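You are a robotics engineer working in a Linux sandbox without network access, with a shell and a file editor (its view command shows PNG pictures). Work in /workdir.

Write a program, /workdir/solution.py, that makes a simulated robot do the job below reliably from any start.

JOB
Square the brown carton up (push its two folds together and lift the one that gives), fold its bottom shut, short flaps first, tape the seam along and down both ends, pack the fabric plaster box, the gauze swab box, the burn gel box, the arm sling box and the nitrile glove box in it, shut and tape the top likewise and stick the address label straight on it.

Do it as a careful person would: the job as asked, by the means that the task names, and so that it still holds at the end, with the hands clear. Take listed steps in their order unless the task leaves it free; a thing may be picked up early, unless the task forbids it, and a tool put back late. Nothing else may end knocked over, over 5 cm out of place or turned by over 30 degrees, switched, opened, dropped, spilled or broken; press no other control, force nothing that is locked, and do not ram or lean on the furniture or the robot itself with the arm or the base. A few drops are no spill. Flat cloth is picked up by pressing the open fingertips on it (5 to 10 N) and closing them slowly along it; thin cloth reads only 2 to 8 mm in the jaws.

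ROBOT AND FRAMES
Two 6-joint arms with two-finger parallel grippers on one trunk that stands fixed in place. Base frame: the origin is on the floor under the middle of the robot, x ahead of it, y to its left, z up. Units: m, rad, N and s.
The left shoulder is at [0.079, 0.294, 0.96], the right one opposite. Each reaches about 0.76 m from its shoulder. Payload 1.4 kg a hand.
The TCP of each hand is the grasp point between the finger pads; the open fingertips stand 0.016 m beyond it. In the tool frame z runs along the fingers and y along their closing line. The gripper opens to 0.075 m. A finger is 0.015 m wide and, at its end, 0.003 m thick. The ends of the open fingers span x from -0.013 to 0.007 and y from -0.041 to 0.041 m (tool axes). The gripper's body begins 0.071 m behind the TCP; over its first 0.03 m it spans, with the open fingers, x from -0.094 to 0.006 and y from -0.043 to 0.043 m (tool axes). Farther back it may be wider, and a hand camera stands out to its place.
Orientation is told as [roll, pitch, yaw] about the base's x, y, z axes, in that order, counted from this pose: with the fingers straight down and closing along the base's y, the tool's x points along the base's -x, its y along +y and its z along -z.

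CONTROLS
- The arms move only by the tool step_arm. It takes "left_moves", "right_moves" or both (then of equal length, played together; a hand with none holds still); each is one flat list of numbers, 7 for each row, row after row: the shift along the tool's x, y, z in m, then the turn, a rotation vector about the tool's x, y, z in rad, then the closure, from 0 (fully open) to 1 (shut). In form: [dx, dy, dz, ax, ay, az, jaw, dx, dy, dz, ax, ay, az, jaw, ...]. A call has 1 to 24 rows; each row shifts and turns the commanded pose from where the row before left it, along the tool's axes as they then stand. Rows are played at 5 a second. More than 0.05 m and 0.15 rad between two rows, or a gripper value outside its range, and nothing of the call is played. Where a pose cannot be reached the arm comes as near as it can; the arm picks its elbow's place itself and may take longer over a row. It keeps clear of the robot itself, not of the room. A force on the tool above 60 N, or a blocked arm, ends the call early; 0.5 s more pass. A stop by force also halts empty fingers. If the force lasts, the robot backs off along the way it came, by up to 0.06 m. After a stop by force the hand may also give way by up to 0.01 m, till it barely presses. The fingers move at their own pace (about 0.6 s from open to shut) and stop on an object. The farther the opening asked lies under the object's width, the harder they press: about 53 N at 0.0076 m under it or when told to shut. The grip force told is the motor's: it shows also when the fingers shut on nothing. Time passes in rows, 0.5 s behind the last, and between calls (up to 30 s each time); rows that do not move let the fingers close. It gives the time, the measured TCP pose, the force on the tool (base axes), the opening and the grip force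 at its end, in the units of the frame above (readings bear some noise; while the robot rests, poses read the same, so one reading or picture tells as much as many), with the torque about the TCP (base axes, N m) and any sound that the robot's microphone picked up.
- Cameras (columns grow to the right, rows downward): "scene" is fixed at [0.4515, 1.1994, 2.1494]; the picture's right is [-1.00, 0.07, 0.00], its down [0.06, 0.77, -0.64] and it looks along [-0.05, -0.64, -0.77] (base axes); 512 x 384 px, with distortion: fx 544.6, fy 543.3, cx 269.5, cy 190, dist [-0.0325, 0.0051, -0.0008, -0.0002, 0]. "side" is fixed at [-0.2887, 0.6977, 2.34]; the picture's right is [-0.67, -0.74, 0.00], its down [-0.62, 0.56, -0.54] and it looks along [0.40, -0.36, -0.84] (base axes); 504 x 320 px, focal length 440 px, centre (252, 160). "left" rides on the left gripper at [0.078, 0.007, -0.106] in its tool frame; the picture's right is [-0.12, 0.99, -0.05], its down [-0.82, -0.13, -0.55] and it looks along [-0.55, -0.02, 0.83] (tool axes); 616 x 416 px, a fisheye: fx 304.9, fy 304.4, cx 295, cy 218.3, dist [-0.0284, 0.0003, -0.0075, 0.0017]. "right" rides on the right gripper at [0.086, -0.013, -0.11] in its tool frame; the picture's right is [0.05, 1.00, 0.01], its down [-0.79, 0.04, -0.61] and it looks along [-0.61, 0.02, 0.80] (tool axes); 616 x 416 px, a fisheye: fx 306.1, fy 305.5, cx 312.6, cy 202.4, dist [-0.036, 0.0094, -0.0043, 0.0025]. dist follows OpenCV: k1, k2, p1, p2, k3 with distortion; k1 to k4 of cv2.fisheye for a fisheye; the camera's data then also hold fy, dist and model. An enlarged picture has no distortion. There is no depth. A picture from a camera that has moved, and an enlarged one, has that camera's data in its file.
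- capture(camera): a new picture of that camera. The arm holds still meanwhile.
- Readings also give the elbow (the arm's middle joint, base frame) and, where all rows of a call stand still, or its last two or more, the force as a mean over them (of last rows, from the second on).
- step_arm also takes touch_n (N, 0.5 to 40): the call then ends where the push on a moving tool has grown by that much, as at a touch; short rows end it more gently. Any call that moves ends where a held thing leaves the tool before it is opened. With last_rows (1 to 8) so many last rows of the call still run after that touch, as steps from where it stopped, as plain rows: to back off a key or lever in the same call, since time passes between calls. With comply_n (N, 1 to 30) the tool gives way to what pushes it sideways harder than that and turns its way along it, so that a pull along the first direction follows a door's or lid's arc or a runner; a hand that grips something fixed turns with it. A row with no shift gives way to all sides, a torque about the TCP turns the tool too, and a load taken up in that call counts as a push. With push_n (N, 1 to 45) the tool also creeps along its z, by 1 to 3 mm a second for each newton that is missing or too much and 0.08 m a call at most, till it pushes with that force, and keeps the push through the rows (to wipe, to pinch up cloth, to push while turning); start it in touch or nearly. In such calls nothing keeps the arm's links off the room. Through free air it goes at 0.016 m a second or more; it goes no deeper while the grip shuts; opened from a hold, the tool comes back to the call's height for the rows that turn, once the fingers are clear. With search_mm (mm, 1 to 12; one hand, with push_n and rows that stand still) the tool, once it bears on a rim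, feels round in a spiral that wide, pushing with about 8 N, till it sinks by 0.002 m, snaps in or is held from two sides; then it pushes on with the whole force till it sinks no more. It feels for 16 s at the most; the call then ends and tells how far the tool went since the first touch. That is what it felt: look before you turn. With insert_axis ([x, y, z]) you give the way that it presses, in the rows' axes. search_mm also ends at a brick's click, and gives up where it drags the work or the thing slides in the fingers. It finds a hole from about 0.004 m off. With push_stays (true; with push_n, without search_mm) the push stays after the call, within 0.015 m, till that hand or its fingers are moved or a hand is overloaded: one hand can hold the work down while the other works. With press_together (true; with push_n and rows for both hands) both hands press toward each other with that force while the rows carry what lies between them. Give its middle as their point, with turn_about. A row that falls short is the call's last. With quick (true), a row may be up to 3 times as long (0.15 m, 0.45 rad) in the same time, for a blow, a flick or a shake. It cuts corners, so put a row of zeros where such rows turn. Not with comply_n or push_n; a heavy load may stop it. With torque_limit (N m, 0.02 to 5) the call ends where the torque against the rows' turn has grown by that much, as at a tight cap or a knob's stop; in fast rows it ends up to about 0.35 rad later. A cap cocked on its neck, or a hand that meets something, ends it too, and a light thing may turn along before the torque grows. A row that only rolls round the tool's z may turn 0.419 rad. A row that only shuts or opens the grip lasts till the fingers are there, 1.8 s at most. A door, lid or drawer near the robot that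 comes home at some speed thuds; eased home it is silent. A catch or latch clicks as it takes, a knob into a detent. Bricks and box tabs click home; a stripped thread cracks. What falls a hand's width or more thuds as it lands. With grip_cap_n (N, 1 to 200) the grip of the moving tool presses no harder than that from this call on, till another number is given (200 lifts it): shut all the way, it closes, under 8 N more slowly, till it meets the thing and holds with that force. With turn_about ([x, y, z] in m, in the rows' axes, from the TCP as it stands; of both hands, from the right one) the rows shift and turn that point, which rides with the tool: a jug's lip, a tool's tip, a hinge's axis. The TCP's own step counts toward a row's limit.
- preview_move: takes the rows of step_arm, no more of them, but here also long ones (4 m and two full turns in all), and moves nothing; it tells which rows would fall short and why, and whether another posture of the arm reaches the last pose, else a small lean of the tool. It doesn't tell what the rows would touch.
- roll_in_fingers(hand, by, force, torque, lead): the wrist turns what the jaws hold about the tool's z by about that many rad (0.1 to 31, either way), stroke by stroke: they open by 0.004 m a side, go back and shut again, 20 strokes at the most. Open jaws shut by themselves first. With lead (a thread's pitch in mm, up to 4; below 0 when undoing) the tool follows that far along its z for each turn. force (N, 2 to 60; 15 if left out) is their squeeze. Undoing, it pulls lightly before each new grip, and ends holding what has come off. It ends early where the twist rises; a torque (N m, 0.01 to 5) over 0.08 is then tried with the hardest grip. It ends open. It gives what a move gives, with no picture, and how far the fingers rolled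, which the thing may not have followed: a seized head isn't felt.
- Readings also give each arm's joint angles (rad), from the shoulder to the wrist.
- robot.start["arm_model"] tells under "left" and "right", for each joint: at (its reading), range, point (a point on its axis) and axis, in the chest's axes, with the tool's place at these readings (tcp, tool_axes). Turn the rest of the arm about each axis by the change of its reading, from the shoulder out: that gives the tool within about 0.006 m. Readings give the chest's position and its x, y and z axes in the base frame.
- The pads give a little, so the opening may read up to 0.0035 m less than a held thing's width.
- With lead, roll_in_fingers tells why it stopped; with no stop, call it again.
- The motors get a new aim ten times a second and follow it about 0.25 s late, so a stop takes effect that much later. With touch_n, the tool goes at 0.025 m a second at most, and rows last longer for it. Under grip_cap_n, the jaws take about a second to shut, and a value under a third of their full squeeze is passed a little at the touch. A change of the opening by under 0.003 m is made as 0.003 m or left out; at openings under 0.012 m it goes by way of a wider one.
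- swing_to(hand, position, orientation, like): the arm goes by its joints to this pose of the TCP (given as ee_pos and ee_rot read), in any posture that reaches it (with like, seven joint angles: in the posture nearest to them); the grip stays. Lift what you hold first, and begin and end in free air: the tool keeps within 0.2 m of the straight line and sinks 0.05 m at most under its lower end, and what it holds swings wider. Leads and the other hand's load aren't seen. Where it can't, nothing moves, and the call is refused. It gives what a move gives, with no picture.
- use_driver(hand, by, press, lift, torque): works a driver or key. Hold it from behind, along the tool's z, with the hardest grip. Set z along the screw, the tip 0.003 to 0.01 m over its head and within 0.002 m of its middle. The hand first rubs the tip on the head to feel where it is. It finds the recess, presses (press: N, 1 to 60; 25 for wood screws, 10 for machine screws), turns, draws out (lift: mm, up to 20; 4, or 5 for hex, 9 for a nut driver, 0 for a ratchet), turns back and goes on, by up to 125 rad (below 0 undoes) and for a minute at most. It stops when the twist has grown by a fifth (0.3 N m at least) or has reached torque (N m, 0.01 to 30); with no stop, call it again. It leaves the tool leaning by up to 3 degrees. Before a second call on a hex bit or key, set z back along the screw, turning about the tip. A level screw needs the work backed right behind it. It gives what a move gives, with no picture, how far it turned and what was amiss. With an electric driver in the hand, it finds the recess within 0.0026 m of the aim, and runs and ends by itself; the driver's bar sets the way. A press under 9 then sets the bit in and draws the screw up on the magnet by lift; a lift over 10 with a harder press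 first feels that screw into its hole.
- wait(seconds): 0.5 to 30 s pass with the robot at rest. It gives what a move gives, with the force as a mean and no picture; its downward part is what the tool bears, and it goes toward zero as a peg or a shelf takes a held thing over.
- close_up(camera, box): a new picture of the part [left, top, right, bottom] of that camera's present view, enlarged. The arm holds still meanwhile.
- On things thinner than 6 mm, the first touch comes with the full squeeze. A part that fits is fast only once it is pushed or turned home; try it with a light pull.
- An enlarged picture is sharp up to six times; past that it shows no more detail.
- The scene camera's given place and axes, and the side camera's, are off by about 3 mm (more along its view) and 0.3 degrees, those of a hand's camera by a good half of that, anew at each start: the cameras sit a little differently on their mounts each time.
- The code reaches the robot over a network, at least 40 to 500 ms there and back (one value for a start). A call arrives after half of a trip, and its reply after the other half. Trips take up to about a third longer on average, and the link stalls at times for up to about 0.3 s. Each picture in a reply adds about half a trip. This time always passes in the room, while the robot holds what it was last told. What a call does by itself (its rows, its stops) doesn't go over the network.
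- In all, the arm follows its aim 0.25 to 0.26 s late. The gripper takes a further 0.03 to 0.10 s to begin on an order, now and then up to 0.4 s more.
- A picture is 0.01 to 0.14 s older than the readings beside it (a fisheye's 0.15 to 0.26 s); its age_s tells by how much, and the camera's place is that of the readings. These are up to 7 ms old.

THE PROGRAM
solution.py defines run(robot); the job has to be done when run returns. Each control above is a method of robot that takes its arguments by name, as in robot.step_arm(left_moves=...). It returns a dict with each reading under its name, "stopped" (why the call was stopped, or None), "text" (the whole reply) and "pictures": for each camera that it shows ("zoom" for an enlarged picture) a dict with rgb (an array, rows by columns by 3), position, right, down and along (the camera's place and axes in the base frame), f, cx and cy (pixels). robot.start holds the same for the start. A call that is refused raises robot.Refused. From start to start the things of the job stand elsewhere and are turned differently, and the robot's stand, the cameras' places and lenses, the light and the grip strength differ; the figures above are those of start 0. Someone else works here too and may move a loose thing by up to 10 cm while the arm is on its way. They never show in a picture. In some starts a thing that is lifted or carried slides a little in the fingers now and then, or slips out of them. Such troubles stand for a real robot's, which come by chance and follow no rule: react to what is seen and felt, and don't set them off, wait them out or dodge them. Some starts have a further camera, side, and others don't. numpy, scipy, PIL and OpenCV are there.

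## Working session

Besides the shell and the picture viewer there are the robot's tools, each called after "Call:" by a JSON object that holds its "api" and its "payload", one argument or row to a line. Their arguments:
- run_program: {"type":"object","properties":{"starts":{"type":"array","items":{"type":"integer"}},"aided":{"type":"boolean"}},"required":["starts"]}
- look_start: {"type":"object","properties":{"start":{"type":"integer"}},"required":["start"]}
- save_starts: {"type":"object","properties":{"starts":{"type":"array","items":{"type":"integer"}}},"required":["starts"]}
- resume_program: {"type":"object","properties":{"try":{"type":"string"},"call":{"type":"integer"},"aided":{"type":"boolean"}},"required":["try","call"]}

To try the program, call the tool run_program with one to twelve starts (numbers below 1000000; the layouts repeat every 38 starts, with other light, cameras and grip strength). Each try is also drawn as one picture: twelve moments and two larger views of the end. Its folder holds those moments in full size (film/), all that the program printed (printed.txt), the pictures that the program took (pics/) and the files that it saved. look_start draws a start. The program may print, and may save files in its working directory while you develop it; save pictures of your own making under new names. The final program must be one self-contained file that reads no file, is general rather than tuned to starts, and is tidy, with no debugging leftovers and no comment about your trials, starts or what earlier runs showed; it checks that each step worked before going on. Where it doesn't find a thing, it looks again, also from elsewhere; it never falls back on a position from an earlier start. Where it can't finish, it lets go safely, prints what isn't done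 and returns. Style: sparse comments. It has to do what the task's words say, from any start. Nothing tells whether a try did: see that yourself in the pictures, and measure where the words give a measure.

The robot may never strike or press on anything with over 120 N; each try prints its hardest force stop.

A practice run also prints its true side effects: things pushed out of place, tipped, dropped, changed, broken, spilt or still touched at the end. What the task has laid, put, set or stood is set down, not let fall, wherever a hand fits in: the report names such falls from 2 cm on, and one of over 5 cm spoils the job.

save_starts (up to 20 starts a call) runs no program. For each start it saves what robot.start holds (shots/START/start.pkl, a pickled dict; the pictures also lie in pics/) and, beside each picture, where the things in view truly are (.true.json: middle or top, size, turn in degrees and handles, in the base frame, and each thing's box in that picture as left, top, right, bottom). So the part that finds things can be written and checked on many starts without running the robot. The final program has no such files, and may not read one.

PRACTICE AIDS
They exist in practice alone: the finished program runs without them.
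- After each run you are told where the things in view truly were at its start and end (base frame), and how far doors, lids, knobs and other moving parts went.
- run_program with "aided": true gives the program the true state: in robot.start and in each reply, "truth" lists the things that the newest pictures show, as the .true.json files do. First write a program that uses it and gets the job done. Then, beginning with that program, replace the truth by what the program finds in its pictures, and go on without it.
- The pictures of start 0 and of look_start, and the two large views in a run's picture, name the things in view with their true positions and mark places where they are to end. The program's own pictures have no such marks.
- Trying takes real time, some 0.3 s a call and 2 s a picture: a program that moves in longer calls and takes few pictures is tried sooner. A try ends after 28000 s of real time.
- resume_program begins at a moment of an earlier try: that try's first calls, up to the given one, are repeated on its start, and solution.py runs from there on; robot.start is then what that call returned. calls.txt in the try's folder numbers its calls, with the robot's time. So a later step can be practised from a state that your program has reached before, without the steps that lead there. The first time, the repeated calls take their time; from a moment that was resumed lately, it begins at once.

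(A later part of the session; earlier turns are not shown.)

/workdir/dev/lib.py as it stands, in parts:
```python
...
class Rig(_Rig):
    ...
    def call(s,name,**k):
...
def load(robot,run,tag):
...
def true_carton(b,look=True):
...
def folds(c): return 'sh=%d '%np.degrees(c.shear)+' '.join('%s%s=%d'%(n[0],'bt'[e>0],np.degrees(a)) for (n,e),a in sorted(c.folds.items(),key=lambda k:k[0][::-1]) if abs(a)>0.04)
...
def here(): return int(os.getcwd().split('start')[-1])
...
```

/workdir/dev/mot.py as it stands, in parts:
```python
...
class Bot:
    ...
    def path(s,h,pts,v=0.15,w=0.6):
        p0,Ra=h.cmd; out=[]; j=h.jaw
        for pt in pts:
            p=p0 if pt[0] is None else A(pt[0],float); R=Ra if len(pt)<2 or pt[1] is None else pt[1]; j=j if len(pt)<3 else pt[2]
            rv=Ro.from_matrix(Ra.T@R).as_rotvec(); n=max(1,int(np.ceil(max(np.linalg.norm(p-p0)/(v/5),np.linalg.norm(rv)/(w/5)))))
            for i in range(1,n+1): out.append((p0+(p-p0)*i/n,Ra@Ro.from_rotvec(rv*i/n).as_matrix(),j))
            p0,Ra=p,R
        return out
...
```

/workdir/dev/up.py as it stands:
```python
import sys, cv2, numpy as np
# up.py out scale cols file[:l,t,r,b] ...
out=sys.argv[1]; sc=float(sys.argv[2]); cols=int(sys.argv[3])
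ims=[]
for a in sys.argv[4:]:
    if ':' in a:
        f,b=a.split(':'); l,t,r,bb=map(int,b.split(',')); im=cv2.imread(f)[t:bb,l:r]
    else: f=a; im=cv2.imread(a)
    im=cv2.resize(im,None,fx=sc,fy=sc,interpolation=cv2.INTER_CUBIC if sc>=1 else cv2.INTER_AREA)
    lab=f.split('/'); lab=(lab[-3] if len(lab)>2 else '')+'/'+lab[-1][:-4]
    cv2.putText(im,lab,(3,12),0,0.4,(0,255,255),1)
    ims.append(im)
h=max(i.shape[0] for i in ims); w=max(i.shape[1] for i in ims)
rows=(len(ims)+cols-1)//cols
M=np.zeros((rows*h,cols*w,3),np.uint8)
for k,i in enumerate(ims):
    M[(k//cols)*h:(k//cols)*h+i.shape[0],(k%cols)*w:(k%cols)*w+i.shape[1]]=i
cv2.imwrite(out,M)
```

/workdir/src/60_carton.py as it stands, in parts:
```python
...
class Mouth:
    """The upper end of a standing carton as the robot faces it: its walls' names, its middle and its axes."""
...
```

Call:
{"api": "resume_program", "payload": {
  "try": "137_start187",
  "call": 274,
  "aided": true
}}

```text
start 187: the program ran to its end; ended at 397 s after 7 calls; force stops 0; side effects: rc carton left bottom is still touched; rc carton back bottom is still touched; picture: runs/142_start187/film.png
truly, at the start (base frame, m): brown carton middle [0.508, 0.161, 0.75], turned -75.0 degrees; fabric plaster box middle [0.508, -0.338, 0.761], turned -114.0 degrees; brown carton inside top [0.465, 0.149, 0.827], turned -75.0 degrees; gauze swab box middle [0.424, 0.501, 0.766], turned 15.0 degrees; burn gel box middle [0.625, -0.316, 0.763], turned -109.0 degrees; arm sling box middle [0.577, 0.506, 0.763], turned 18.0 degrees; nitrile glove box middle [0.45, 0.351, 0.764], turned 92.0 degrees; address label middle [0.667, 0.426, 0.823], turned -89.0 degrees; brown carton back bottom flap middle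 [0.461, -0.007, 0.759], turned to 0.0 degrees (shut 90.0, open 0.0); brown carton right bottom flap middle [0.474, -0.04, 0.753], turned to -0.0 degrees (shut 90.0, open 0.0); brown carton front bottom flap middle [0.422, 0.138, 0.75], turned to 0.0 degrees (shut 90.0, open 0.0); brown carton left bottom flap middle [0.417, 0.172, 0.756], turned to 0.0 degrees (shut 90.0, open 0.0); brown carton back wall middle [0.547, 0.016, 0.759], turned to 178.0 degrees (shut 90.0, open 0.0); brown carton left wall middle [0.499, 0.194, 0.756], turned to 2.0 degrees (shut 90.0, open 0.0); brown carton back top flap middle [0.633, 0.039, 0.759], turned to 0.0 degrees (shut 90.0, open 0.0); red tape gun middle [0.608, -0.162, 0.777], turned -10.0 degrees
truly, at the end (base frame, m): brown carton middle [0.553, 0.072, 0.875], turned 112.0 degrees; fabric plaster box middle [0.701, -0.353, 0.761], turned 150.0 degrees; brown carton inside top [0.482, 0.043, 0.919], turned 112.0 degrees; gauze swab box middle [0.424, 0.501, 0.766], turned 15.0 degrees; burn gel box middle [0.625, -0.316, 0.763], turned -109.0 degrees; arm sling box middle [0.577, 0.506, 0.763], turned 18.0 degrees; nitrile glove box middle [0.473, 0.42, 0.764], turned 105.0 degrees; address label middle [0.667, 0.426, 0.823], turned -89.0 degrees; brown carton left bottom flap middle [0.521, -0.051, 0.959], turned to 7.1 degrees (shut 90.0, open 0.0); brown carton back bottom flap middle [0.406, 0.024, 0.963], turned to -1.4 degrees (shut 90.0, open 0.0); brown carton left wall middle [0.522, -0.056, 0.875], turned to 86.0 degrees (shut 90.0, open 0.0); brown carton front bottom flap middle [0.553, 0.072, 0.964], turned to 0.2 degrees (shut 90.0, open 0.0); brown carton back wall middle [0.407, 0.024, 0.875], turned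 to 94.0 degrees (shut 90.0, open 0.0); brown carton right bottom flap middle [0.444, 0.134, 0.955], turned to 29.1 degrees (shut 90.0, open 0.0); brown carton left top flap middle [0.522, -0.056, 0.79], turned to 0.0 degrees (shut 90.0, open 0.0); brown carton right wall middle [0.438, 0.152, 0.875], turned to 86.0 degrees (shut 90.0, open 0.0)
truly, parts that move: brown carton back bottom flap turns from 90 (shut) to 0 (open) degrees: 0 at the start, -2.2 to 0 on the way, -1.4 at the end; brown carton right bottom flap turns from 90 (shut) to 0 (open) degrees: -0 at the start, -0 to 60.5 on the way, 29.1 at the end; brown carton front bottom flap turns from 90 (shut) to 0 (open) degrees: 0 at the start, 0 to 0.2 on the way, 0.2 at the end; brown carton left bottom flap turns from 90 (shut) to 0 (open) degrees: 0 at the start, 0 to 22.2 on the way, 7.1 at the end; brown carton back wall turns from 90 (shut) to 0 (open) degrees: 178 at the start, 89.4 to 178 on the way, 94 at the end; brown carton left wall turns from 90 (shut) to 0 (open) degrees: 2 at the start, 2 to 90.6 on the way, 86 at the end; brown carton back top flap turns from 90 (shut) to 0 (open) degrees: 0 at the start, 0 to 0.2 on the way, 0.2 at the end; brown carton right wall turns from 90 (shut) to 0 (open) degrees: 90.6 at the start, 86 to 90.6 on the way, 86 at the end
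sh=86 lb=7 rb=29 [501 -19 925] [480  48 927] [ 0. -0. -1.]
left [[-0.037 -0.982 -0.184]
 [ 0.907  0.044 -0.419]
 [-0.419  0.182 -0.889]]
[-83 -21  42]
[-28 -20  18]
right [[-0.085 -0.849 -0.521]
 [ 0.769 -0.388  0.508]
 [ 0.634  0.358 -0.686]]
[-109  -26   16]
[-64 -49  49]
```

```bash
cd /workdir && cat > solution.py <<'E'
import os,sys
for k in ("OMP_NUM_THREADS","OPENBLAS_NUM_THREADS"): os.environ[k]="1"
sys.path.insert(0,"/workdir/dev")
from main import *
def run(robot):
    b,w,lay=load(robot,'137_start%d'%here(),'5')
    b.call('wait',seconds=0.5); m=Mouth(w.carton); b.lastc=w.carton
    def step(d,up=0):
        r=b.call('step_arm',**{h.name+'_moves':[*map(float,h.told[:3,:3].T@(m.out*d*h.side+up*Z)/2),0,0,0,0.2]*2 for h in b.hands})
        c=true_carton(b,False); print(d,up,folds(c),'%.1f'%np.degrees(c.shear),[r[h.name+'_wrist_force'] for h in b.hands])
    step(0,0.02)
    for d in (.004,-.008,.008,-.012,.016,-.016,.02,-.024,.024,-.012): step(d)
E
cat src/40_plan.py | sed -n '95,192p'
```

```text
def route(hand, start, end, obstacles, room=0.025):
    """Joint angles along a free way from start to end, or None."""
    weights = vec(0.45, 0.4, 0.35, 0.25, 0.2, 0.1)
    at_ends = np.minimum(hand.clearance(np.array([start, end]), obstacles) - 0.002, room)

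    def free(q):
        needed = np.minimum((at_ends + 0.15 * cdist(q * weights, [start * weights, end * weights])).min(axis=1), room)
        return hand.clearance(q, obstacles) >= needed

    def line(a, b):
        return np.linspace(a, b, int(norm((b - a) * weights) / 0.012) + 2)

    if free(line(start, end)).all():
        return line(start, end)
    random = np.random.default_rng(0)
    backed = [hand.joints(shifted(T, up * Z) @ pose((0, 0, -back))) for T in hand.tool([start, end])
              for up, back in product((0, 0.03, 0.07, 0.14), (0, 0.03, 0.07, 0.12))]
    for count, spread in ((150, 0.3), (500, 0.55), (1200, 0.8)):
        nodes = start + random.uniform(-0.15, 1.15, (count, 1)).clip(0, 1) * (end - start)
        nodes += random.normal(0, spread, (count, 6)) * random.uniform(0.2, 1, (count, 1))
        nodes = np.vstack([nodes.clip(LOW + 0.1, HIGH - 0.1)] + [q.clip(LOW + 0.05, HIGH - 0.05) for q, _ in backed])
        nodes = np.vstack([start, end, nodes[free(nodes) & (norm(hand.joints(hand.tool(nodes))[0] - nodes) < 1e-3)]])
        length = cdist(nodes * weights, nodes * weights) + 0.01
        checked = set()
        for _ in range(2 * count):
            far, before = dijkstra(length, indices=1, return_predecessors=True)
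            if np.isinf(far[0]):
                break
            path = [0]
            while path[-1] != 1:
                path.append(before[path[-1]])
            for a, b in zip(path, path[1:]):
                if (a, b) not in checked and not free(line(nodes[a], nodes[b])).all():
                    length[a, b] = length[b, a] = 0
                    break
                checked.add((a, b))
            else:
                return np.vstack([line(nodes[a], nodes[b]) for a, b in zip(path, path[1:])])
    return route(hand, start, end, obstacles, room / 2) if room > 0.01 else None


def travel(rig, hand, T, obstacles, gap=None):
    """Take a hand through free air to a pose."""
    if gap is not None and abs(gap - hand.goal.gap) > 0.002:
        rig.grip(hand, gap)
    obstacles = [*obstacles, *TRUNK, rig.other(hand).obstacle()]
    for room in (0.025, 0.04, 0.05):
        way = route(hand, np.clip(hand.joints(hand.goal.T)[0], LOW, HIGH), hand.joints(T)[0], obstacles, room)
        if way is None:
            break
        hand.trim = np.zeros(6)
        if hand.adrift:
            rig.swing(hand, hand.goal.T)
        try:
            rig.go(hand, *hand.tool(way[:0:-3][::-1]), speed=0.15 if hand.thing else 0.22, spin=0.7)
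        except Balked:
            continue
        if hand.adrift:
            rig.swing(hand, T)
        return
    raise NoRoom("the %s arm finds no free way" % hand.name)


def way_out(hand, T, obstacles, gap=None, way=None, room=0.028):
    """Poses that lead from this one into free air, about backwards or about in a given direction."""
    leans = np.array([(0, 0, 1)] + [(r * np.cos(a), r * np.sin(a), 1) for r in (0.35, 0.9) for a in np.arange(8) * np.pi / 4])
    steps = 0.012 * leans @ aim(-T[:3, 2] if way is None else way, vec(0.31, 0.47, 0.83)).T
    poses, clear = [T], [-1.0]
    while clear[-1] < room and len(poses) < 20:
        wanted = shifted(poses[-1], steps)
        q = hand.joints(wanted)[0].clip(LOW + 0.04, HIGH - 0.04)
        free = hand.clearance(q, obstacles, gap, room)
        k = np.argmax(free - 0.004 * norm(leans[:, :2]) - 3 * norm((hand.tool(q) - wanted)[:, :3, 3]))
        poses.append(hand.tool(q[k]))
        clear.append(free[k])
    return poses[:np.argmax(clear) + 1]


def hover(rig, hand, T, obstacles, gap=None, way=None):
    """Travel to where the way out of a pose ends. Returns the way in."""
    poses = way_out(hand, T, [*obstacles, *TRUNK], gap, way)
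    travel(rig, hand, poses[-1], obstacles, gap)
    return poses[-2::-1]


def reach(rig, hand, T, obstacles, gap=None, way=None):
    rig.go(hand, *hover(rig, hand, T, obstacles, gap, way), speed=0.07)
    rig.settle(hand, 0.002)


def withdraw(rig, hand, obstacles, way=None):
    hand.trim = np.zeros(6)
    rig.go(hand, *way_out(hand, hand.goal.T, [*obstacles, *TRUNK], None, way)[1:], speed=0.085)


def make_way(rig, hand, obstacles):
    if norm((hand.goal.T - hand.park)[:3, 3]) > 0.01:
        travel(rig, hand, hand.park, obstacles)
```

Call:
{"api": "resume_program", "payload": {
  "try": "137_start254",
  "call": 271,
  "aided": true
}}

```text
start 254: the program ran to its end; ended at 468 s after 12 calls; force stops 0; side effects: rc carton left bottom is still touched; rc carton right bottom is still touched; picture: runs/143_start254/film.png
truly, at the start (base frame, m): brown carton middle [0.501, 0.252, 0.735], turned -82.0 degrees; fabric plaster box middle [0.548, -0.244, 0.744], turned -94.0 degrees; brown carton inside top [0.457, 0.245, 0.811], turned -82.0 degrees; gauze swab box middle [0.281, 0.517, 0.75], turned 73.0 degrees; burn gel box middle [0.292, 0.386, 0.746], turned -72.0 degrees; arm sling box middle [0.759, -0.255, 0.746], turned -61.0 degrees; nitrile glove box middle [0.384, 0.437, 0.747], turned -130.0 degrees; address label middle [0.552, 0.501, 0.807], turned -81.0 degrees; brown carton back bottom flap middle [0.433, 0.091, 0.743], turned to 0.0 degrees (shut 90.0, open 0.0); brown carton left bottom flap middle [0.412, 0.275, 0.741], turned to 0.0 degrees (shut 90.0, open 0.0); brown carton front bottom flap middle [0.413, 0.24, 0.735], turned to 0.0 degrees (shut 90.0, open 0.0); brown carton left wall middle [0.496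, 0.287, 0.741], turned to 2.0 degrees (shut 90.0, open 0.0); brown carton back wall middle [0.521, 0.103, 0.743], turned to 178.0 degrees (shut 90.0, open 0.0); label feeder middle [0.587, 0.506, 0.77], turned -81.0 degrees; brown carton left top flap middle [0.58, 0.298, 0.741], turned to 0.0 degrees (shut 90.0, open 0.0); red tape gun middle [0.573, -0.06, 0.761], turned -42.0 degrees
truly, at the end (base frame, m): brown carton middle [0.574, 0.11, 0.858], turned 127.0 degrees; fabric plaster box middle [0.694, -0.253, 0.744], turned 165.0 degrees; brown carton inside top [0.513, 0.063, 0.902], turned 127.0 degrees; gauze swab box middle [0.281, 0.517, 0.75], turned 73.0 degrees; burn gel box middle [0.292, 0.386, 0.746], turned -72.0 degrees; arm sling box middle [0.623, -0.295, 0.746], turned -60.0 degrees; nitrile glove box middle [0.384, 0.437, 0.747], turned -130.0 degrees; address label middle [0.552, 0.501, 0.807], turned -81.0 degrees; brown carton left bottom flap middle [0.559, 0.009, 0.925], turned to 58.0 degrees (shut 90.0, open 0.0); brown carton right bottom flap middle [0.459, 0.128, 0.918], turned to 69.1 degrees (shut 90.0, open 0.0); brown carton back bottom flap middle [0.437, 0.025, 0.946], turned to -11.3 degrees (shut 90.0, open 0.0); brown carton front bottom flap middle [0.577, 0.112, 0.946], turned to -6.0 degrees (shut 90.0, open 0.0); brown carton back wall middle [0.442, 0.03, 0.858], turned to 96.3 degrees (shut 90.0, open 0.0); brown carton left wall middle [0.576, -0.019, 0.858], turned to 83.7 degrees (shut 90.0, open 0.0); brown carton right wall middle [0.44, 0.159, 0.858], turned to 83.7 degrees (shut 90.0, open 0.0); brown carton left top flap middle [0.575, -0.019, 0.773], turned to 0.0 degrees (shut 90.0, open 0.0)
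truly, parts that move: brown carton back bottom flap turns from 90 (shut) to 0 (open) degrees: 0 at the start, -11.3 to 0 on the way, -11.3 at the end; brown carton left bottom flap turns from 90 (shut) to 0 (open) degrees: 0 at the start, 0 to 58 on the way, 58 at the end; brown carton front bottom flap turns from 90 (shut) to 0 (open) degrees: 0 at the start, -6 to 0 on the way, -6 at the end; brown carton left wall turns from 90 (shut) to 0 (open) degrees: 2 at the start, 2 to 83.7 on the way, 83.7 at the end; brown carton back wall turns from 90 (shut) to 0 (open) degrees: 178 at the start, 96.3 to 178 on the way, 96.3 at the end; brown carton left top flap turns from 90 (shut) to 0 (open) degrees: 0 at the start, 0 to 0 on the way, 0 at the end; brown carton right bottom flap turns from 90 (shut) to 0 (open) degrees: 65.9 at the start, 65.9 to 69.1 on the way, 69.1 at the end; brown carton right wall turns from 90 (shut) to 0 (open) degrees: 83.4 at the start, 83.4 to 83.7 on the way, 83.7 at the end
0 0.02 sh=83 bb=-10 fb=-6 lb=57 rb=66 83.4 [[0.3, -1.0, 12.2], [-3.2, 0.5, 10.5]]
0.004 0 sh=83 bb=-10 fb=-6 lb=57 rb=67 83.5 [[-0.4, -1.8, 11.7], [-2.2, 3.0, 11.8]]
-0.008 0 sh=83 bb=-10 fb=-6 lb=57 rb=67 83.5 [[1.8, -1.6, 13.0], [-2.9, 2.5, 10.8]]
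0.008 0 sh=83 bb=-10 fb=-6 lb=57 rb=67 83.5 [[-1.3, -0.2, 10.3], [-1.9, 2.3, 11.6]]
-0.012 0 sh=83 bb=-10 fb=-6 lb=57 rb=67 83.5 [[2.4, -1.7, 12.5], [-5.4, 0.0, 10.6]]
0.016 0 sh=83 bb=-10 fb=-6 lb=57 rb=68 83.5 [[-0.2, -1.6, 9.8], [-1.4, 3.0, 13.2]]
-0.016 0 sh=83 bb=-11 fb=-6 lb=57 rb=68 83.6 [[3.6, -1.4, 13.9], [-5.6, -0.6, 10.1]]
0.02 0 sh=83 bb=-11 fb=-6 lb=57 rb=68 83.6 [[-1.9, -2.0, 10.8], [-1.4, 3.5, 11.4]]
-0.024 0 sh=83 bb=-11 fb=-6 lb=57 rb=68 83.6 [[1.3, -0.8, 12.7], [-6.4, -0.5, 11.2]]
0.024 0 sh=83 bb=-11 fb=-6 lb=57 rb=68 83.6 [[-2.1, -2.1, 12.7], [-1.3, 3.6, 11.3]]
-0.012 0 sh=83 bb=-11 fb=-6 lb=58 rb=69 83.7 [[1.4, -1.7, 12.7], [-5.2, -0.2, 10.0]]
```

```bash
cd /workdir && cat src/90_run.py src/85_layout.py; grep -n "lead(" src/*.py
```

```text
# ---------------------------------------------------------------- the job

def steps_of(rig, bench, layout):
    """The job's steps, each with its words."""
    def shutting(end, word):
        return [("fold the %s's short flaps" % word, lambda: (stand(rig, bench, layout.folding[end], end), fold_short_flaps(rig, bench))),
                ("fold the %s's long flaps" % word, lambda: fold_long_flaps(rig, bench, layout.taping[end])),
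                ("tape the " + word, lambda: tape_seam(rig, bench, layout.taping[end], layout.folding[end]))]

    return [("make room", layout.make_room), ("lay the tape gun ready", layout.ready_gun),
            ("square the carton", layout.square_up), ("make room", layout.make_room),
            ("stand the carton up", lambda: stand(rig, bench, layout.folding[BOTTOM], BOTTOM)), *shutting(BOTTOM, "bottom"),
            ("make room", layout.make_room), ("turn the carton over", lambda: stand(rig, bench, layout.folding[TOP], TOP)),
            *[("pack the boxes", lambda: pack_one(rig, bench))] * len(BOXES), *shutting(TOP, "top"),
            *[("stick the label on", partial(step, rig, bench)) for step in (take_label, stick_label, press_label)],
            ("put the tape gun back", layout.return_gun), ("take the hands away", lambda: stand_clear(rig, bench))]


def persist(rig, bench, step):
    """Do a step; after a mishap let go, look at the table again and try anew, with smaller margins where room was lacking."""
    mishaps = balks = bench.slack = 0
    while True:
        TRUNK[:] = eased(TRUNK, -0.006 * balks - TRUNK[0].slack)
        try:
            if mishaps:
                bench.review()
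            return step()
        except Failed as trouble:
            mishaps += 0.5 if isinstance(trouble, Moved) else 1
            balks += isinstance(trouble, Balked)
            bench.slack += 0.003 * isinstance(trouble, NoRoom)
            print("trouble:", trouble)
            let_go(rig, bench)
            if mishaps >= 5:
                raise


def run(robot):
    rig, undone = Rig(robot), ["the whole job"]
    try:
        bench = Bench(rig, *survey(rig))
        persist(rig, bench, lambda: bring_within_reach(rig, bench))
        steps = steps_of(rig, bench, Layout(rig, bench))
        undone = [words for words, _ in steps]
        for _, step in steps:
            persist(rig, bench, step)
            undone.pop(0)
        print("The job is done.")
    except (Failed, robot.Refused) as trouble:
        print("Stopped, because %s. Not done: %s." % (trouble, ", ".join(dict.fromkeys(undone))))


# ---------------------------------------------------------------- sharing out the table

def crowded(grounds, zone, things):
    """For each level frame, how many of the things lie in a zone that is built over it."""
    return sum(clearance(placed(inv(grounds) @ thing.T, thing.balls()), [zone]) < 0.004 for thing in things)


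class Layout:
    """Where the carton is to stand for each piece of work, and where the gun lies meanwhile."""

    def __init__(self, rig, bench):
        self.rig, self.bench = rig, bench
        self.fixed = bench.room(Carton, GUN, *BOXES)
        self.folding, self.taping = {}, {}
        bench.zones = {Carton.name: []}
        for end in (BOTTOM, TOP):
            mouth = Mouth(standing(Carton(pose()).sealed(BOTTOM) if end == TOP else Carton(pose()), pose(), end))
            self.taping[end] = self.place_taping(Mouth(mouth.folded(FLAT, FLAT, FLAT)))
            self.folding[end] = self.place_folding(mouth, self.taping[end])
        self.packing = Mouth(mouth.moved_to(self.folding[TOP]))
        bench.zones[Carton.name] += self.packing.carton.blocks()
        self.keep_squaring_free(self.place_squaring(self.fixed))
        if not passes(self.place_gun, [box for box in bench.boxes if grasp_costs(rig, box, box.T, bench.room(box)).min() < 100]):
            self.place_gun(bench.boxes)

    def place(self, balls, liking, check, reach):
        zone = Block(pose(), 2 * vec(HALF_WIDTH + 0.025, HALF + reach, 0.06))
        middle = self.bench.carton.folds_at().mean(axis=0)
        ground = choose_ground(self.bench, balls, self.fixed, lambda grounds: liking(grounds) + 8 * np.abs(grounds[:, 1, 3] - middle[1])
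                               + crowded(grounds, zone, self.bench.boxes), check, "work on the carton")
        self.bench.zones[Carton.name].append(replace(zone, T=ground))
        return ground

    def place_taping(self, mouth, most=3.5):
        left, right = self.rig.hands
        stations, askew = gun_stations(mouth), nudged(pose(), (-0.006, 0.006, 0, 0.06))

        def liking(grounds):
            T = grounds[:, None] @ np.array([*stations, askew @ stations[5]]) @ GUN.holds()[0][FOR_TAPING, None, None]
            near_trunk = np.minimum(unease(right, T[:, :, [5, -1]], TRUNK, 0.02, 0.02), (1e4, 5)).sum(axis=2)
            taping = (unease(right, T[:, :, :-1], [], None).max(axis=2) + near_trunk).min(axis=0)
            holding = unease(left, grounds @ touching(mouth.place(0.03, 0.01, 0.05), flap_holding_axes(mouth)), [], None)
            on_gun = crowded(grounds, Block(pose(), 2 * vec(HALF_WIDTH, HALF, 0.1)), [self.bench.gun]) * (mouth.end == TOP)
            yaw_lacks = rad(55) + 2 * (grounds[:, 1, 3] + 0.05) - np.arcsin(grounds[:, 1, 0])
            return taping + 2 * holding + 3 * on_gun + 8 * np.maximum(yaw_lacks, 0) + 100 * (yaw_lacks > 0.45)

        def check(ground):
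            check_taping(self.rig, Mouth(mouth.moved_to(ground)), self.fixed, most)
            return ground

        balls = np.vstack([carton_balls(mouth.carton), *placed(stations[[0, 5]], GUN.balls())])
        try:
            return self.place(balls, liking, check, 0.08 if mouth.end == TOP else 0.025)
        except NoRoom:
            return self.place_taping(feasible(mouth, 10 * most, "tape the carton"), 2 * most)

    def place_folding(self, mouth, taping, leeway=0.01):
        errors = np.array([nudged(pose(), error) for error in ((0, 0, 0, 0), (0.012, 0.012, 0, -0.1), (0.012, -0.012, 0, 0.1))])

        def liking(grounds):
            holding = unease(self.rig.right, grounds[:, None] @ errors @ over_short_flaps(mouth, 0.02), [], None)
            return holding[:, 0] + np.minimum(holding[:, 1:], 4).sum(axis=1) + 15 * effort(grounds, taping)

        def check(ground):
            check_flaps(self.rig, Mouth(mouth.moved_to(nudged(ground, leeway * vec(-1, -1, 0, 5)))), self.fixed)
            hold = check_flaps(self.rig, Mouth(mouth.moved_to(ground)), self.fixed)
            drag = between(ground, taping, (0.5, 1)) @ inv(ground) @ hold
            return feasible(ground, unease(self.rig.left, drag, self.fixed + TRUNK, CARD).max(), "draw the carton along")

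        try:
            return self.place(carton_balls(mouth.carton), liking, check, 0.035)
        except NoRoom:
            return self.place_folding(feasible(mouth, 100 * (not leeway), "fold the flaps"), taping, 0)

    def place_squaring(self, room):
        """The flat carton, shifted as little as will let it be squared and stood up."""
        flat = self.bench.carton
        for along, away in sorted(product((0, 0.03, 0.06, 0.09, -0.04, -0.08), (0, 0.03, 0.05, 0.08, -0.04)), key=lambda by: norm(vec(*by) - 0.01)):
            carton = replace(flat, T=flat.T @ pose((along, 0, away)))
            stages = opening_stages(replace(carton, T=carton.T @ pose((-0.004, 0, -0.006))))
            lying = replace(stages[-1], shear=FLAT)
            if (all(fold_way(hand, stages, room)[1] < 100 for hand in self.rig.hands)
                    and passes(rolling_way, self.rig, lying, standing(lying, self.folding[BOTTOM], BOTTOM), room)):
                return carton
        return flat

    def keep_squaring_free(self, flat):
        stages = opening_stages(flat)
        zones = eased(self.bench.carton.blocks() + flat.blocks(), -0.01)
        for hand in self.rig.hands:
            plans = [fold_way(hand, stages, room) for room in (self.bench.room(Carton, GUN), self.fixed)]
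            way, _ = plans[0] if plans[0][-1] < plans[1][-1] + 1.5 else plans[1]
            way.append(shifted(way[0], -0.01 * hand.side * flat.T[:3, 0]))
            zones.append(low_part(Cluster(np.vstack(placed(np.array(way), tool_balls(0)))), self.bench))
        self.bench.zones["squaring"] = zones

    def place_gun(self, loose):
        rig, bench, gun = self.rig, self.bench, self.bench.gun
        first = grasp_costs(rig, gun, gun.T, bench.room(GUN, Carton, *loose))
        place, _, cost = find_place(rig, bench, gun, first, TAPING_GRASPS, bench.room(GUN, *loose) + bench.kept_free(gun), loose)
        self.rest = feasible(place, cost, "turn the tape gun round")
        bench.zones[GUN.name] = eased(replace(gun, T=place).blocks(), -0.012) + [replace(gun, T=place).finger_room]

    def make_room(self):
        """Move the boxes that are in the way or would be out of reach behind the carton, as far as they can be moved now."""
        rig, bench = self.rig, self.bench
        for _, name in product(range(3), [box.name for box in bench.boxes]):
            box = bench.things[name]
            if lies_in(box, bench.kept_free(box)) or grasp_costs(rig, box, box.T, self.fixed + self.packing.carton.blocks()).min() > 100:
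                then = np.min([packing_costs(rig, box, self.packing, slot, {})[1].min(axis=0) for slot in open_slots({})], axis=0)
                passes(put_aside, rig, bench, box, np.minimum(then, then.min() + 5))

    def square_up(self):
        rig, bench = self.rig, self.bench
        if bench.carton.shear < rad(10):
            flat = self.place_squaring(self.fixed + bench.gun.blocks())
            self.keep_squaring_free(flat)
            self.make_room()
            shift_flat(rig, bench, flat.T[:3, 3])
        square(rig, bench)
        del bench.zones["squaring"]

    def ready_gun(self):
        """Lay the gun out of the way, turned so that it can be taken for taping."""
        rig, bench = self.rig, self.bench
        self.make_room()
        if lies_in(replace(GUN, T=self.rest), bench.others(GUN)):
            self.place_gun([])
        bring(rig, bench, GUN, self.rest[None], grasp_costs(rig, GUN, self.rest[None], bench.room(GUN)))

    def return_gun(self):
        rig, bench, home = self.rig, self.bench, self.bench.homes[GUN.name]
        offs = np.array(list(product((0, -0.014, 0.014), (0, -0.014, 0.014), (0,), (0, -0.2, 0.2))))
        places = np.array([nudged(home, off) for off in offs])
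        bench.zones = {}
        for _ in range(3):
            costs = grasp_costs(rig, GUN, places, bench.room(GUN)) + norm(offs * (100, 100, 0, 7))[:, None, None]
            costs[clearance(placed(places, GUN.balls()), bench.others(GUN)) < 0.008] = 1e4
            if costs.min() < 100:
                return bring(rig, bench, GUN, places, costs)
            bench.find(bench.carton)
            start = swivel(rig, bench).ground()
            needed = eased(replace(GUN, T=home).blocks(), -0.01) + [Block(home @ pose(-0.1 * X), vec(0.2, 0.13, 0.2))]
            slide(rig, bench, lambda grounds: 25 * effort(grounds, start), needed)
        raise Failed("the tape gun's place is not free")
src/20_rig.py:231:    def lead(self, ways, most=6.0, sliding=False, speed=0.05):
src/65_flaps.py:50:    rig.lead({hand: way[1:] for hand, way in ways.items()}, 3)
src/65_flaps.py:123:    rig.lead({right: aims, left: [Aim(T, 0, -4 * Z - goal.push * (0.6, 0.6, 0)) for T, goal in zip(holds, aims)]}, 3)
src/70_tape.py:156:    rig.lead({left: [above, *aims]}, 4, True)
src/70_tape.py:168:    rig.lead({rig.left: [replace(goal, push=-3 * Z), goal]}, 3, True)
```

```bash
cd /workdir && cat src/55_square.py; grep -v " SQ " runs/137_start183/log.txt | cut -c1-190 | sed -n '/== 2/,$p' | head -50
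```

```text
# ---------------------------------------------------------------- squaring the carton

CREASE = 0.35
TIP_THICKNESS = 0.0032
FOLD_HEIGHTS = cycle((0.0098, 0.0087, 0.0108, 0.0077))


def corner_first(push, side):
    """Tool axes that lead with the front corner of one fingertip."""
    x, y, z = (ANY_AXES.mT @ push).T * vec(1, side, 1)[:, None]
    return ANY_AXES[(x > 0.15) & (y > 0.15) & (z - 0.14 * y > 0.1)]


def tip_corner(hand):
    return vec(0.007, -hand.side * TIP_THICKNESS, 0.016)


def opening_stages(carton, shift=0.0):
    """The lying carton as it slides to the right, at first by a shift, and opens to a little past square."""
    shears = [carton.shear] * bool(shift) + [shear for shear in rad([32, 60, 85, 108]) if shear > carton.shear + 0.2]
    slides = shift + 0.075 * (np.cos(carton.shear) - np.maximum(np.cos(shears), 0))
    return [carton] + [replace(carton, T=carton.T @ pose(slide * X), shear=shear) for slide, shear in zip(slides, shears)]


def fold_way(hand, stages, room):
    """Poses that keep a fingertip's corner in a fold. The left hand leans so that the other finger, on the table, sets its height."""
    k, side = (1 - hand.side) // 2, -hand.side
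    stations = []
    for stage in stages:
        fold, opposite = stage.folds_at()[[k, 1 - k]]
        axes = corner_first(unit((opposite - fold) * (1, 1, k)), side)
        if stage is stages[0] and fold[2] < opposite[2] + 0.02:
            rise = side * axes[:, 2, 1]
            axes = axes[(rise > 0.3 + 0.2 * (1 - k)) & (rise < 0.6) & (axes[:, 2, 0] < -0.05)]
        stations.append((touching(fold, axes, tip_corner(hand)), eased(room[:1] + stage.blocks(), 0.004) + room[1:] + TRUNK))
    return best_way(hand, stations, 0, room=0.008)


class Squeeze:
    """Both hands at the lying carton's two folds."""

    def __init__(self, rig, bench):
        shift = min((0, 0.05, 0.1) if bench.carton.shear > rad(40) else (0,), key=lambda by: sum(
            fold_way(hand, opening_stages(bench.carton, by), bench.room(Carton))[1] for hand in rig.hands))
        self.rig, self.bench, self.stages = rig, bench, opening_stages(bench.carton, shift)
        self.along, self.axes = bench.carton.T[:3, 0], {}
        self.beside = {rig.left: -0.008 * self.along, rig.right: 0.014 * self.along}
        for hand in rig.hands:
            self.axes[hand] = [T[:3, :3] for T in feasible(*fold_way(hand, self.stages, bench.room(Carton)), "push the carton's folds")]
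            rig.grip(hand, 0)
            reach(rig, hand, self.aim(hand, 0, 0, lift=0.03).T, bench.room(), way=Z)
        self.stages = opening_stages(bench.confirm(bench.carton), shift)
        self.is_flat = self.stages[0].folds_at()[1, 2] < bench.table + 0.025

    def aim(self, hand, n, push, down=0.0, lift=0.0):
        fold, opposite = self.stages[n].folds_at()[::hand.side]
        return Aim(touching(fold + self.beside[hand] + lift * Z, self.axes[hand][n], tip_corner(hand)), None,
                   push * unit(opposite - fold) - down * (fold[2] < self.bench.table + 0.025) * Z, tip_corner(hand))

    def move(self, *how, speed=0.06):
        """Returns how much nearer each other the fingertips are than they should be."""
        self.rig.move({hand: [self.aim(hand, *how)] for hand in self.rig.hands}, speed)
        return (self.rig.right.miss - self.rig.left.miss) @ self.along

    def plant(self):
        """Set both hands on the table. The left one stays there; the right one only takes its fold's height from it."""
        left, right = self.rig.hands
        self.move(0, 0, 0, 0.008)
        for hand in self.rig.hands:
            self.rig.settle(hand, 0.002)
        self.beside[right] -= 0.005 * Z
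        self.move(0, 1, 4, speed=0.03)
        self.beside[left] -= left.miss
        if self.is_flat:
            self.beside[right] += (next(FOLD_HEIGHTS) - 2 * TIP_THICKNESS * self.axes[right][0][2, 1]) * Z - right.miss

    def meet(self):
        """Close in with the right hand, through the air, till the carton lies between the fingertips."""
        left, right = self.rig.hands
        lift = 0.0
        for _ in range(26):
            self.rig.move({left: [self.aim(left, 0, 2.5, 6)], right: [self.aim(right, 0, 0, 0, lift)]}, 0.02)
            too_high, behind = lift - right.miss[2], -right.miss @ self.along
            if behind > 0.014 or (self.beside[right] - self.beside[left]) @ self.along + behind < -0.004:
                break
            lift -= 0.7 * too_high
            self.beside[right] -= (0.003 if abs(too_high) < 0.0012 else 0.001) * self.along
        self.beside[right] += ((self.beside[left] - self.beside[right]) @ self.along - 0.005) * self.along

    def open(self):
        """Push the folds together, lifting the right one. Tells whether the carton gave; if not, it is laid down again."""
        for n, stage in enumerate(self.stages):
            lever = LENGTH * WIDTH * np.sin(stage.shear) / norm(np.subtract(*stage.folds_at()))
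            for push in (11, 14, 17, 20) if stage.shear < rad(40) else vec(1, 2, 3) * CREASE / lever:
                ahead = self.move(n, push, 0, 0.003) + 0.0004 * push
                if ahead > (0.075 if n or not self.is_flat else 0.026):
                    raise Failed("a finger slipped off a fold")
                if ahead > (-0.006 if n == 1 and self.is_flat else -0.025):
                    break
            else:
                self.move(0, 5, 0, 0.003)
                self.move(0, 0, 0, 0.003)
                return False
            for hand in self.rig.hands:
                self.beside[hand] = self.beside[hand] * (1, 1, 0) - max(self.rig.left.miss @ self.along - 0.005, 0) * self.along
        return True

    def overbend(self, seconds):
        """Hold the carton bent far past square for a while, since it springs back."""
        rig, along, (left, right) = self.rig, self.along, self.rig.hands
        last = replace(self.stages[-1], T=shifted(self.stages[-1].T, self.beside[left] @ along * along))
        corner, hinge = tip_corner(right), at(last.T, (LENGTH / 2, WIDTH / 2, 0))
        arm = at(right.goal.T, corner) - hinge

        def bent(shear, down):
            place = hinge + turn(last.T[:3, 2], last.shear - rad(shear)) @ arm
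            return Aim(touching(place, self.axes[right][-1], corner), None, -down * (Z + 0.2 * along), corner)

        self.bench.note(replace(last, shear=rad(88)))
        rig.go(right, bent(115, 5), speed=0.04)
        rig.go(left, left.goal.T)
        withdraw(rig, left, self.bench.room(Carton) + replace(last, shear=rad(135)).blocks(), way=0.3 * Z - along)
        rig.go(right, bent(125, 4), bent(136, 5), speed=0.04)
        rig.call("wait", seconds=seconds)
        rig.go(right, bent(120, 1.5), bent(105, 1), bent(90, 0), speed=0.04)


def push_folds(rig, bench, seconds):
    squeeze = Squeeze(rig, bench)
    squeeze.plant()
    squeeze.meet()
    if squeeze.open():
        squeeze.overbend(seconds)
    for hand in rig.hands:
        withdraw(rig, hand, bench.room(), way=Z - hand.side * squeeze.along)
    stand_clear(rig, bench)
    found = bench.find(bench.carton, *squeeze.stages[-3::-1], spread=doubt(0.012, 0.12))
    if rad(50) < found.shear < rad(89):
        upright = replace(found, shear=rad(92))
        same_top = shifted(upright.T, (found.folds_at() - upright.folds_at())[1] * (1, 1, 0))
        bench.find(found, replace(upright, T=same_top), spread=doubt(0.012, 0.12))


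def shift_flat(rig, bench, goal):
    """Push the flat carton along and across, to a place."""
    for axis, half in ((0, (LENGTH + WIDTH) / 2), (2, LONG_PIVOT + FLAP)):
        carton = bench.carton
        step = carton.T[:3, axis] * ((goal - carton.T[:3, 3]) @ carton.T[:3, axis])
        if norm(step) > 0.015:
            spot = carton.folds_at().mean(axis=0) - (half + 0.012) * unit(step)
            overhangs = bench.margin(spot) < 0.01
            shove(rig, bench, carton, vec(*spot[:2], bench.table + 0.004 * overhangs), step + 0.008 * unit(step), 2 * (not overhangs), 0.5)


def square(rig, bench):
    """The flat carton gives only where a fingertip meets its fold within a millimetre or two."""
    for _ in range(6):
        if bench.carton.shear < rad(82):
            push_folds(rig, bench, 12 if bench.carton.shear < rad(68) else 20)
    if bench.carton.shear < rad(82):
        raise Failed("the carton does not stay square")
== 2 square the carton call 118 t=158 real 401 cpu 66
130 SEE carton confirm:181<__init__:54 scsi 45/93 d -1,1,0/0 sh=1  ERR -2,1,-2/0 sh2 
156 TROUBLE a finger slipped off a fold open:99<push_folds:134<square:161<square_up:122<persist:29
165 MISS carton review:209 scsi 13/43 d -15,7,0/-3 sh=-7 fb=-3 ft=-2
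171 MISS carton seek:171<find:177 scsi 28/99 d 2,-3,-1/-1 sh=-1 lb=2 lt=2
182 SEE carton seek:171<find:177 scsi 47/99 d -1,0,0/1 sh=65 fb=2 lt=3 ERR -1,3,-2/0 sh65 
194 SEE carton confirm:181<__init__:54 sisc 52/99 d -1,-1,-1/0 sh=64 fb=2 lt=2 ERR -2,2,-2/0 sh65 
228 MISS carton push_folds:139<square:161 scsi 27/99 d 0,31,-1/-2 sh=95 lt=3
234 SEE carton seek:171<find:177 scsi 49/99 d 0,-1,0/0 sh=66 lt=2
236 SEE carton push_folds:143<square:161 scsi 48/99 d 0,0,0/0 sh=66 lt=2
248 SEE carton confirm:181<__init__:54 scsi 51/96 d 0,0,0/0 sh=66 lt=3 ERR -1,3,-2/0 sh66 
280 MISS carton push_folds:139<square:161 scsi 27/99 d 8,20,-1/-3 sh=95 lt=2 ERR 0,-59,-3/0 sh67 
286 SEE carton seek:171<find:177 sisc 48/99 d 0,1,0/0 sh=65 lt=2 ERR -1,5,-2/0 sh67 
288 SEE carton push_folds:143<square:161 sisc 48/99 d 0,0,0/0 sh=65 lb=2 lt=2 ERR -1,5,-1/0 sh67 
302 SEE carton confirm:181<__init__:54 sisc 50/99 d -1,0,0/0 sh=65 lt=2 ERR -2,5,-1/0 sh67 
338 MISS carton push_folds:139<square:161 scsi 22/61 d -20,17,-1/-1 sh=95 lt=3 ERR -41,-43,-2/9 sh73 
344 SEE carton seek:171<find:177 scsi 55/97 d 0,-1,-1/0 sh=73  ERR -2,0,-3/0 sh73 
346 SEE carton push_folds:143<square:161 scsi 54/97 d 0,0,0/0 sh=73  ERR -2,-1,-4/0 sh73 
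346 TROUBLE there is no room to push the carton's folds __init__:51<push_folds:131<square:161<square_up:122<persist:29
354 SEE carton review:209 scsi 54/97 d 0,0,0/0 sh=73  ERR -2,0,-4/1 sh73 
358 TROUBLE there is no room to push the carton's folds __init__:51<push_folds:131<square:161<square_up:122<persist:29
366 SEE carton review:209 scsi 54/97 d 0,0,0/0 sh=73  ERR -2,0,-4/0 sh73 
370 TROUBLE there is no room to push the carton's folds __init__:51<push_folds:131<square:161<square_up:122<persist:29
378 SEE carton review:209 scsi 53/97 d 0,0,0/0 sh=73  ERR -2,0,-4/0 sh73 
382 TROUBLE there is no room to push the carton's folds __init__:51<push_folds:131<square:161<square_up:122<persist:29
FAILED there is no room to push the carton's folds __init__:51<push_folds:131<square:161<square_up:122<persist:29 
```

```bash
cd /workdir && dev/who 137_start183 148 157 200; echo; dev/who 137_start183 195 226 200; echo; dev/who 137_start183 262 278 200; echo; dev/who 137_start183 316 336 200; grep -n "stopped\|TEXT" runs/137_start183/log.txt | cut -c1-200; grep "^layout" runs/137_start183/log.txt; python3 dev/up.py view/a.png 1 1 runs/137_start183/film.png
```

```text
148 meet:84 l[452 307 762] g0.0 F[-0.3 2.9 5.8] e[-1 -1 0] r[500 -84 767] g0.0 F[0.4 -0.1 -0.8] e[-1 2 3]
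149 meet:84 l[452 307 762] g0.0 F[-0.3 2.9 5.8] e[-1 -1 0] r[499 -83 768] g0.0 F[0.4 -0.2 -0.7] e[-1 3 3]
150 meet:84 l[452 307 762] g0.0 F[-0.3 2.9 5.8] e[-1 -1 0] r[498 -81 768] g0.0 F[-0.2 -0.7 0.3] e[-1 3 3]
151 meet:84 l[452 307 762] g0.0 F[-0.3 2.9 5.8] e[-1 -1 0] r[498 -80 768] g0.0 F[-0.6 -1.3 1.1] e[-1 5 4]
152 move:64 l[449 308 760] g0.0 F[-1.4 11.3 -2.5] e[3 -3 5] r[497 -82 766] g0.0 F[5.6 -8.3 -5.6] e[1 4 6]
153 move:64 l[458 304 769] g0.0 F[-3.5 13.9 -0.4] e[-5 -10 -2] r[488 -82 830] g0.0 F[1. -12.5 1.7] e[9 15 18]
154 move:64 l[461 306 770] g0.0 F[-2.7 16.5 -1.9] e[-8 -11 -3] r[487 -82 829] g0.0 F[1.7 -15.4 1.5] e[10 15 20]
155 move:64 l[463 301 775] g0.0 F[-0.8 17.5 -4.2] e[-11 -7 -8] r[484 -76 830] g0.0 F[3.1 -16.5 0.4] e[14 9 18]
156 move:64 l[460 272 788] g0.0 F[0.7 14.6 -4.3] e[-7 24 -23] r[490 1 910] g0.0 F[7.2 -4.4 0.7] e[7 -72 -66]

195 move:64 l[460 220 771] g0.0 F[0.2 0. 0.3] e[2 0 0] r[481 -108 909] g0.0 F[-1. -0.6 1.2] e[2 1 1]
196 plant:72 r[480 -108 907] g0.0 F[0.8 0.5 -1. ] e[2 1 2]
197 plant:72 r[482 -106 908] g0.0 F[0.7 0.6 -1. ] e[0 -1 1]
198 move:64 l[457 219 762] g0.0 F[-0.5 0.6 2.4] e[5 0 1] r[481 -103 895] g0.0 F[0.9 0.5 -1.2] e[2 -4 2]
199 meet:84 l[457 219 762] g0.0 F[0.2 1.8 3.5] e[0 0 0] r[482 -104 895] g0.0 F[1.3 1.4 -1.9] e[1 -3 2]
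200 meet:84 l[457 219 762] g0.0 F[0.2 1.7 3.4] e[0 0 -1] r[480 -104 894] g0.0 F[0.6 1. -1.2] e[2 -2 4]
201 meet:84 l[457 219 762] g0.0 F[0.2 1.7 3.4] e[0 0 -1] r[483 -104 899] g0.0 F[0.6 0.6 -1.2] e[-1 -1 2]
202 meet:84 l[457 219 762] g0.0 F[0.2 1.7 3.4] e[0 0 -1] r[484 -103 900] g0.0 F[-0.3 -0. 0.2] e[-2 -1 -1]
203 meet:84 l[457 219 762] g0.0 F[0.2 1.7 3.4] e[0 0 -1] r[484 -102 898] g0.0 F[-0.1 0. -0.2] e[-2 -1 -1]
204 meet:84 l[457 219 762] g0.0 F[0.2 1.7 3.4] e[0 0 -1] r[483 -102 897] g0.0 F[-0.7 -0.4 0.7] e[-1 0 -1]
205 meet:84 l[457 219 762] g0.0 F[0.2 1.7 3.4] e[0 0 -1] r[482 -99 893] g0.0 F[0.8 0.6 -1.1] e[-1 0 2]
206 meet:84 l[457 219 762] g0.0 F[0.2 1.7 3.4] e[0 0 -1] r[482 -97 897] g0.0 F[-0.2 0.1 -0.6] e[0 -1 1]
207 meet:84 l[457 219 762] g0.0 F[0.2 1.7 3.4] e[0 0 -1] r[482 -95 897] g0.0 F[0.6 0.4 -1.3] e[-1 0 1]
208 meet:84 l[457 219 762] g0.0 F[0.2 1.7 3.4] e[0 0 -1] r[481 -93 896] g0.0 F[0.1 -0. -0.6] e[0 1 2]
209 meet:84 l[457 219 762] g0.0 F[0.2 1.7 3.4] e[0 0 -1] r[482 -91 897] g0.0 F[0.5 0.1 -0.9] e[-2 2 2]
210 meet:84 l[457 219 762] g0.0 F[0.2 1.7 3.4] e[0 0 -1] r[482 -88 896] g0.0 F[0.5 -0. -0.9] e[-1 2 2]
211 meet:84 l[457 219 762] g0.0 F[0.2 1.7 3.4] e[0 0 -1] r[482 -85 898] g0.0 F[0.5 0. -0.9] e[-1 1 1]
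212 meet:84 l[457 219 762] g0.0 F[0.2 1.7 3.4] e[0 0 -1] r[481 -83 897] g0.0 F[0.4 -0.2 -0.7] e[-1 2 1]
213 meet:84 l[457 219 762] g0.0 F[0.2 1.7 3.4] e[0 0 -1] r[480 -80 895] g0.0 F[0.3 -0.2 -0.5] e[0 3 2]
214 move:64 l[452 207 769] g0.0 F[-0.3 0.7 -1.3] e[5 13 -5] r[474 -71 898] g0.0 F[-2.1 -2.9 3. ] e[7 -10 2]
215 move:64 l[459 192 771] g0.0 F[-1.3 2.6 0.2] e[0 5 -9] r[470 -48 911] g0.0 F[1.5 0.3 -1.3] e[8 -7 7]
216 move:64 l[460 187 769] g0.0 F[-1.1 2.3 0. ] e[0 3 -7] r[467 -1 903] g0.0 F[0.7 -0.5 -0.2] e[7 -1 9]
217 overbend:122 r[467 -3 883] g0.0 F[0.3 -2.5 2.9] e[6 20 22]
218 overbend:123 l[460 190 765] g0.0 F[-0.4 0.6 0.7] e[-1 0 -2]
219 withdraw:187 l[421 293 791] g0.0 F[-0.6 1. 0.6] e[1 -2 1]
220 overbend:125 r[451 47 841] g0.0 F[0.4 -0.6 0.8] e[18 14 31]
221 wait overbend:126 
222 overbend:127 r[479 -50 919] g0.0 F[-0.2 -0.1 -0.3] e[-1 0 2]
223 withdraw:187 l[421 302 800] g0.0 F[-1.6 1.3 1. ] e[1 -3 0]
224 withdraw:187 r[485 -64 955] g0.0 F[0.2 0.2 -0.3] e[0 0 0]
225 travel:149 r[155 -429 1020] g0.0 F[0.1 0.3 0.2] e[0 -2 0]
226 travel:149 l[195 498 1024] g0.0 F[-0.2 -0.2 2.4] e[-1 -4 -5]

262 meet:84 l[454 286 762] g0.0 F[-0.1 2.6 4.5] e[-1 0 0] r[469 -16 899] g0.0 F[0.5 0.1 -0.5] e[1 1 1]
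263 meet:84 l[454 286 762] g0.0 F[-0.1 2.6 4.5] e[-1 0 0] r[470 -14 898] g0.0 F[0.4 0. -0.3] e[0 3 2]
264 meet:84 l[454 286 762] g0.0 F[-0.1 2.6 4.5] e[-1 0 0] r[470 -11 898] g0.0 F[0.4 0. -0.2] e[0 3 2]
265 move:64 l[447 273 766] g0.0 F[-0.9 1.7 -0.4] e[6 13 -2] r[463 -3 899] g0.0 F[-1.5 -2.7 2.2] e[7 -8 2]
266 move:64 l[453 257 765] g0.0 F[-0.5 1.1 -1.2] e[2 8 -3] r[460 20 910] g0.0 F[0.9 0.2 -0.8] e[9 -7 9]
267 move:64 l[451 253 764] g0.0 F[-1.7 2.1 -0.8] e[4 6 -2] r[461 67 904] g0.0 F[-0.1 -1.1 0.4] e[7 -1 8]
268 overbend:122 r[454 62 873] g0.0 F[0.4 -1.9 1.6] e[13 22 33]
269 overbend:123 l[453 257 760] g0.0 F[0.1 -0.2 -0.3] e[1 2 3]
270 withdraw:187 l[455 381 812] g0.0 F[0.4 0.3 0.1] e[0 -1 4]
271 overbend:125 r[447 111 839] g0.0 F[-0.1 -1.1 1.6] e[18 18 33]
272 wait overbend:126 
273 overbend:127 r[467 20 919] g0.0 F[0.2 0.5 -0.6] e[1 -2 2]
274 withdraw:187 l[453 390 820] g0.0 F[-0.8 0.6 0.2] e[2 -1 4]
275 withdraw:187 r[475 5 955] g0.0 F[0.4 0.6 -0.5] e[-1 -2 1]
277 travel:149 r[156 -428 1021] g0.0 F[-0. 0.6 0.9] e[-1 -2 -1]
278 travel:149 l[193 495 1021] g0.0 F[0.1 -0.1 0.7] e[1 -1 -1]

316 meet:84 l[470 348 762] g0.0 F[-1.1 2.8 4.5] e[0 -1 0] r[464 34 895] g0.0 F[0.4 0.3 -0.2] e[-1 0 0]
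317 meet:84 l[470 348 762] g0.0 F[-1.1 2.8 4.5] e[0 -1 0] r[465 36 895] g0.0 F[0.4 0.2 -0.2] e[-1 1 1]
318 meet:84 l[470 348 762] g0.0 F[-1.1 2.8 4.5] e[0 -1 0] r[464 39 895] g0.0 F[-0. -0.2 0.2] e[0 1 1]
319 meet:84 l[470 348 762] g0.0 F[-1.1 2.8 4.5] e[0 -1 0] r[464 41 896] g0.0 F[0.2 -0.1 0.1] e[0 2 1]
320 meet:84 l[470 348 762] g0.0 F[-1.1 2.8 4.5] e[0 -1 0] r[464 44 896] g0.0 F[-0.5 -0.6 0.7] e[0 2 1]
321 meet:84 l[470 348 762] g0.0 F[-1.1 2.8 4.5] e[0 -1 0] r[465 47 897] g0.0 F[-0.3 -0.5 0.2] e[-1 2 1]
322 meet:84 l[470 348 762] g0.0 F[-1.1 2.8 4.5] e[0 -1 0] r[465 50 895] g0.0 F[0.4 0.1 -0.4] e[-1 2 1]
323 move:64 l[461 335 766] g0.0 F[-2.2 2.7 0.3] e[9 13 -1] r[457 57 893] g0.0 F[1.6 0.5 -1.3] e[8 -9 6]
324 move:64 l[469 317 768] g0.0 F[-0.2 0.9 -1.3] e[1 9 -6] r[455 79 909] g0.0 F[-0.5 -1.2 0.7] e[10 -7 9]
325 move:64 l[469 313 767] g0.0 F[-0.9 1.5 -0.5] e[1 6 -5] r[462 124 901] g0.0 F[0.5 -1.2 -0. ] e[4 3 10]
326 overbend:122 r[455 124 865] g0.0 F[-0.3 -2.2 2.5] e[12 21 39]
327 overbend:123 l[470 318 762] g0.0 F[-0.1 -0.2 -0.7] e[0 1 1]
328 withdraw:187 l[466 477 825] g0.0 F[-1.6 -0.3 -0. ] e[1 -1 1]
329 overbend:125 r[461 158 833] g0.0 F[-1.2 -4.4 3.5] e[6 32 38]
330 wait overbend:126 
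331 overbend:127 r[466 79 917] g0.0 F[1.7 1.5 -1.6] e[-1 0 3]
332 withdraw:187 l[466 486 832] g0.0 F[-0.3 0.5 0. ] e[1 -2 3]
333 withdraw:187 r[468 63 953] g0.0 F[0.2 0.5 -0.4] e[2 0 2]
335 travel:149 r[154 -429 1020] g0.0 F[-0.1 0.4 0.7] e[1 -2 0]
336 travel:149 l[195 497 1020] g0.0 F[0.2 0.2 -0. ] e[0 -3 0]
layout 46,3,40 48,3,65 49,-6,40 49,-6,55 42,-32,-60
```

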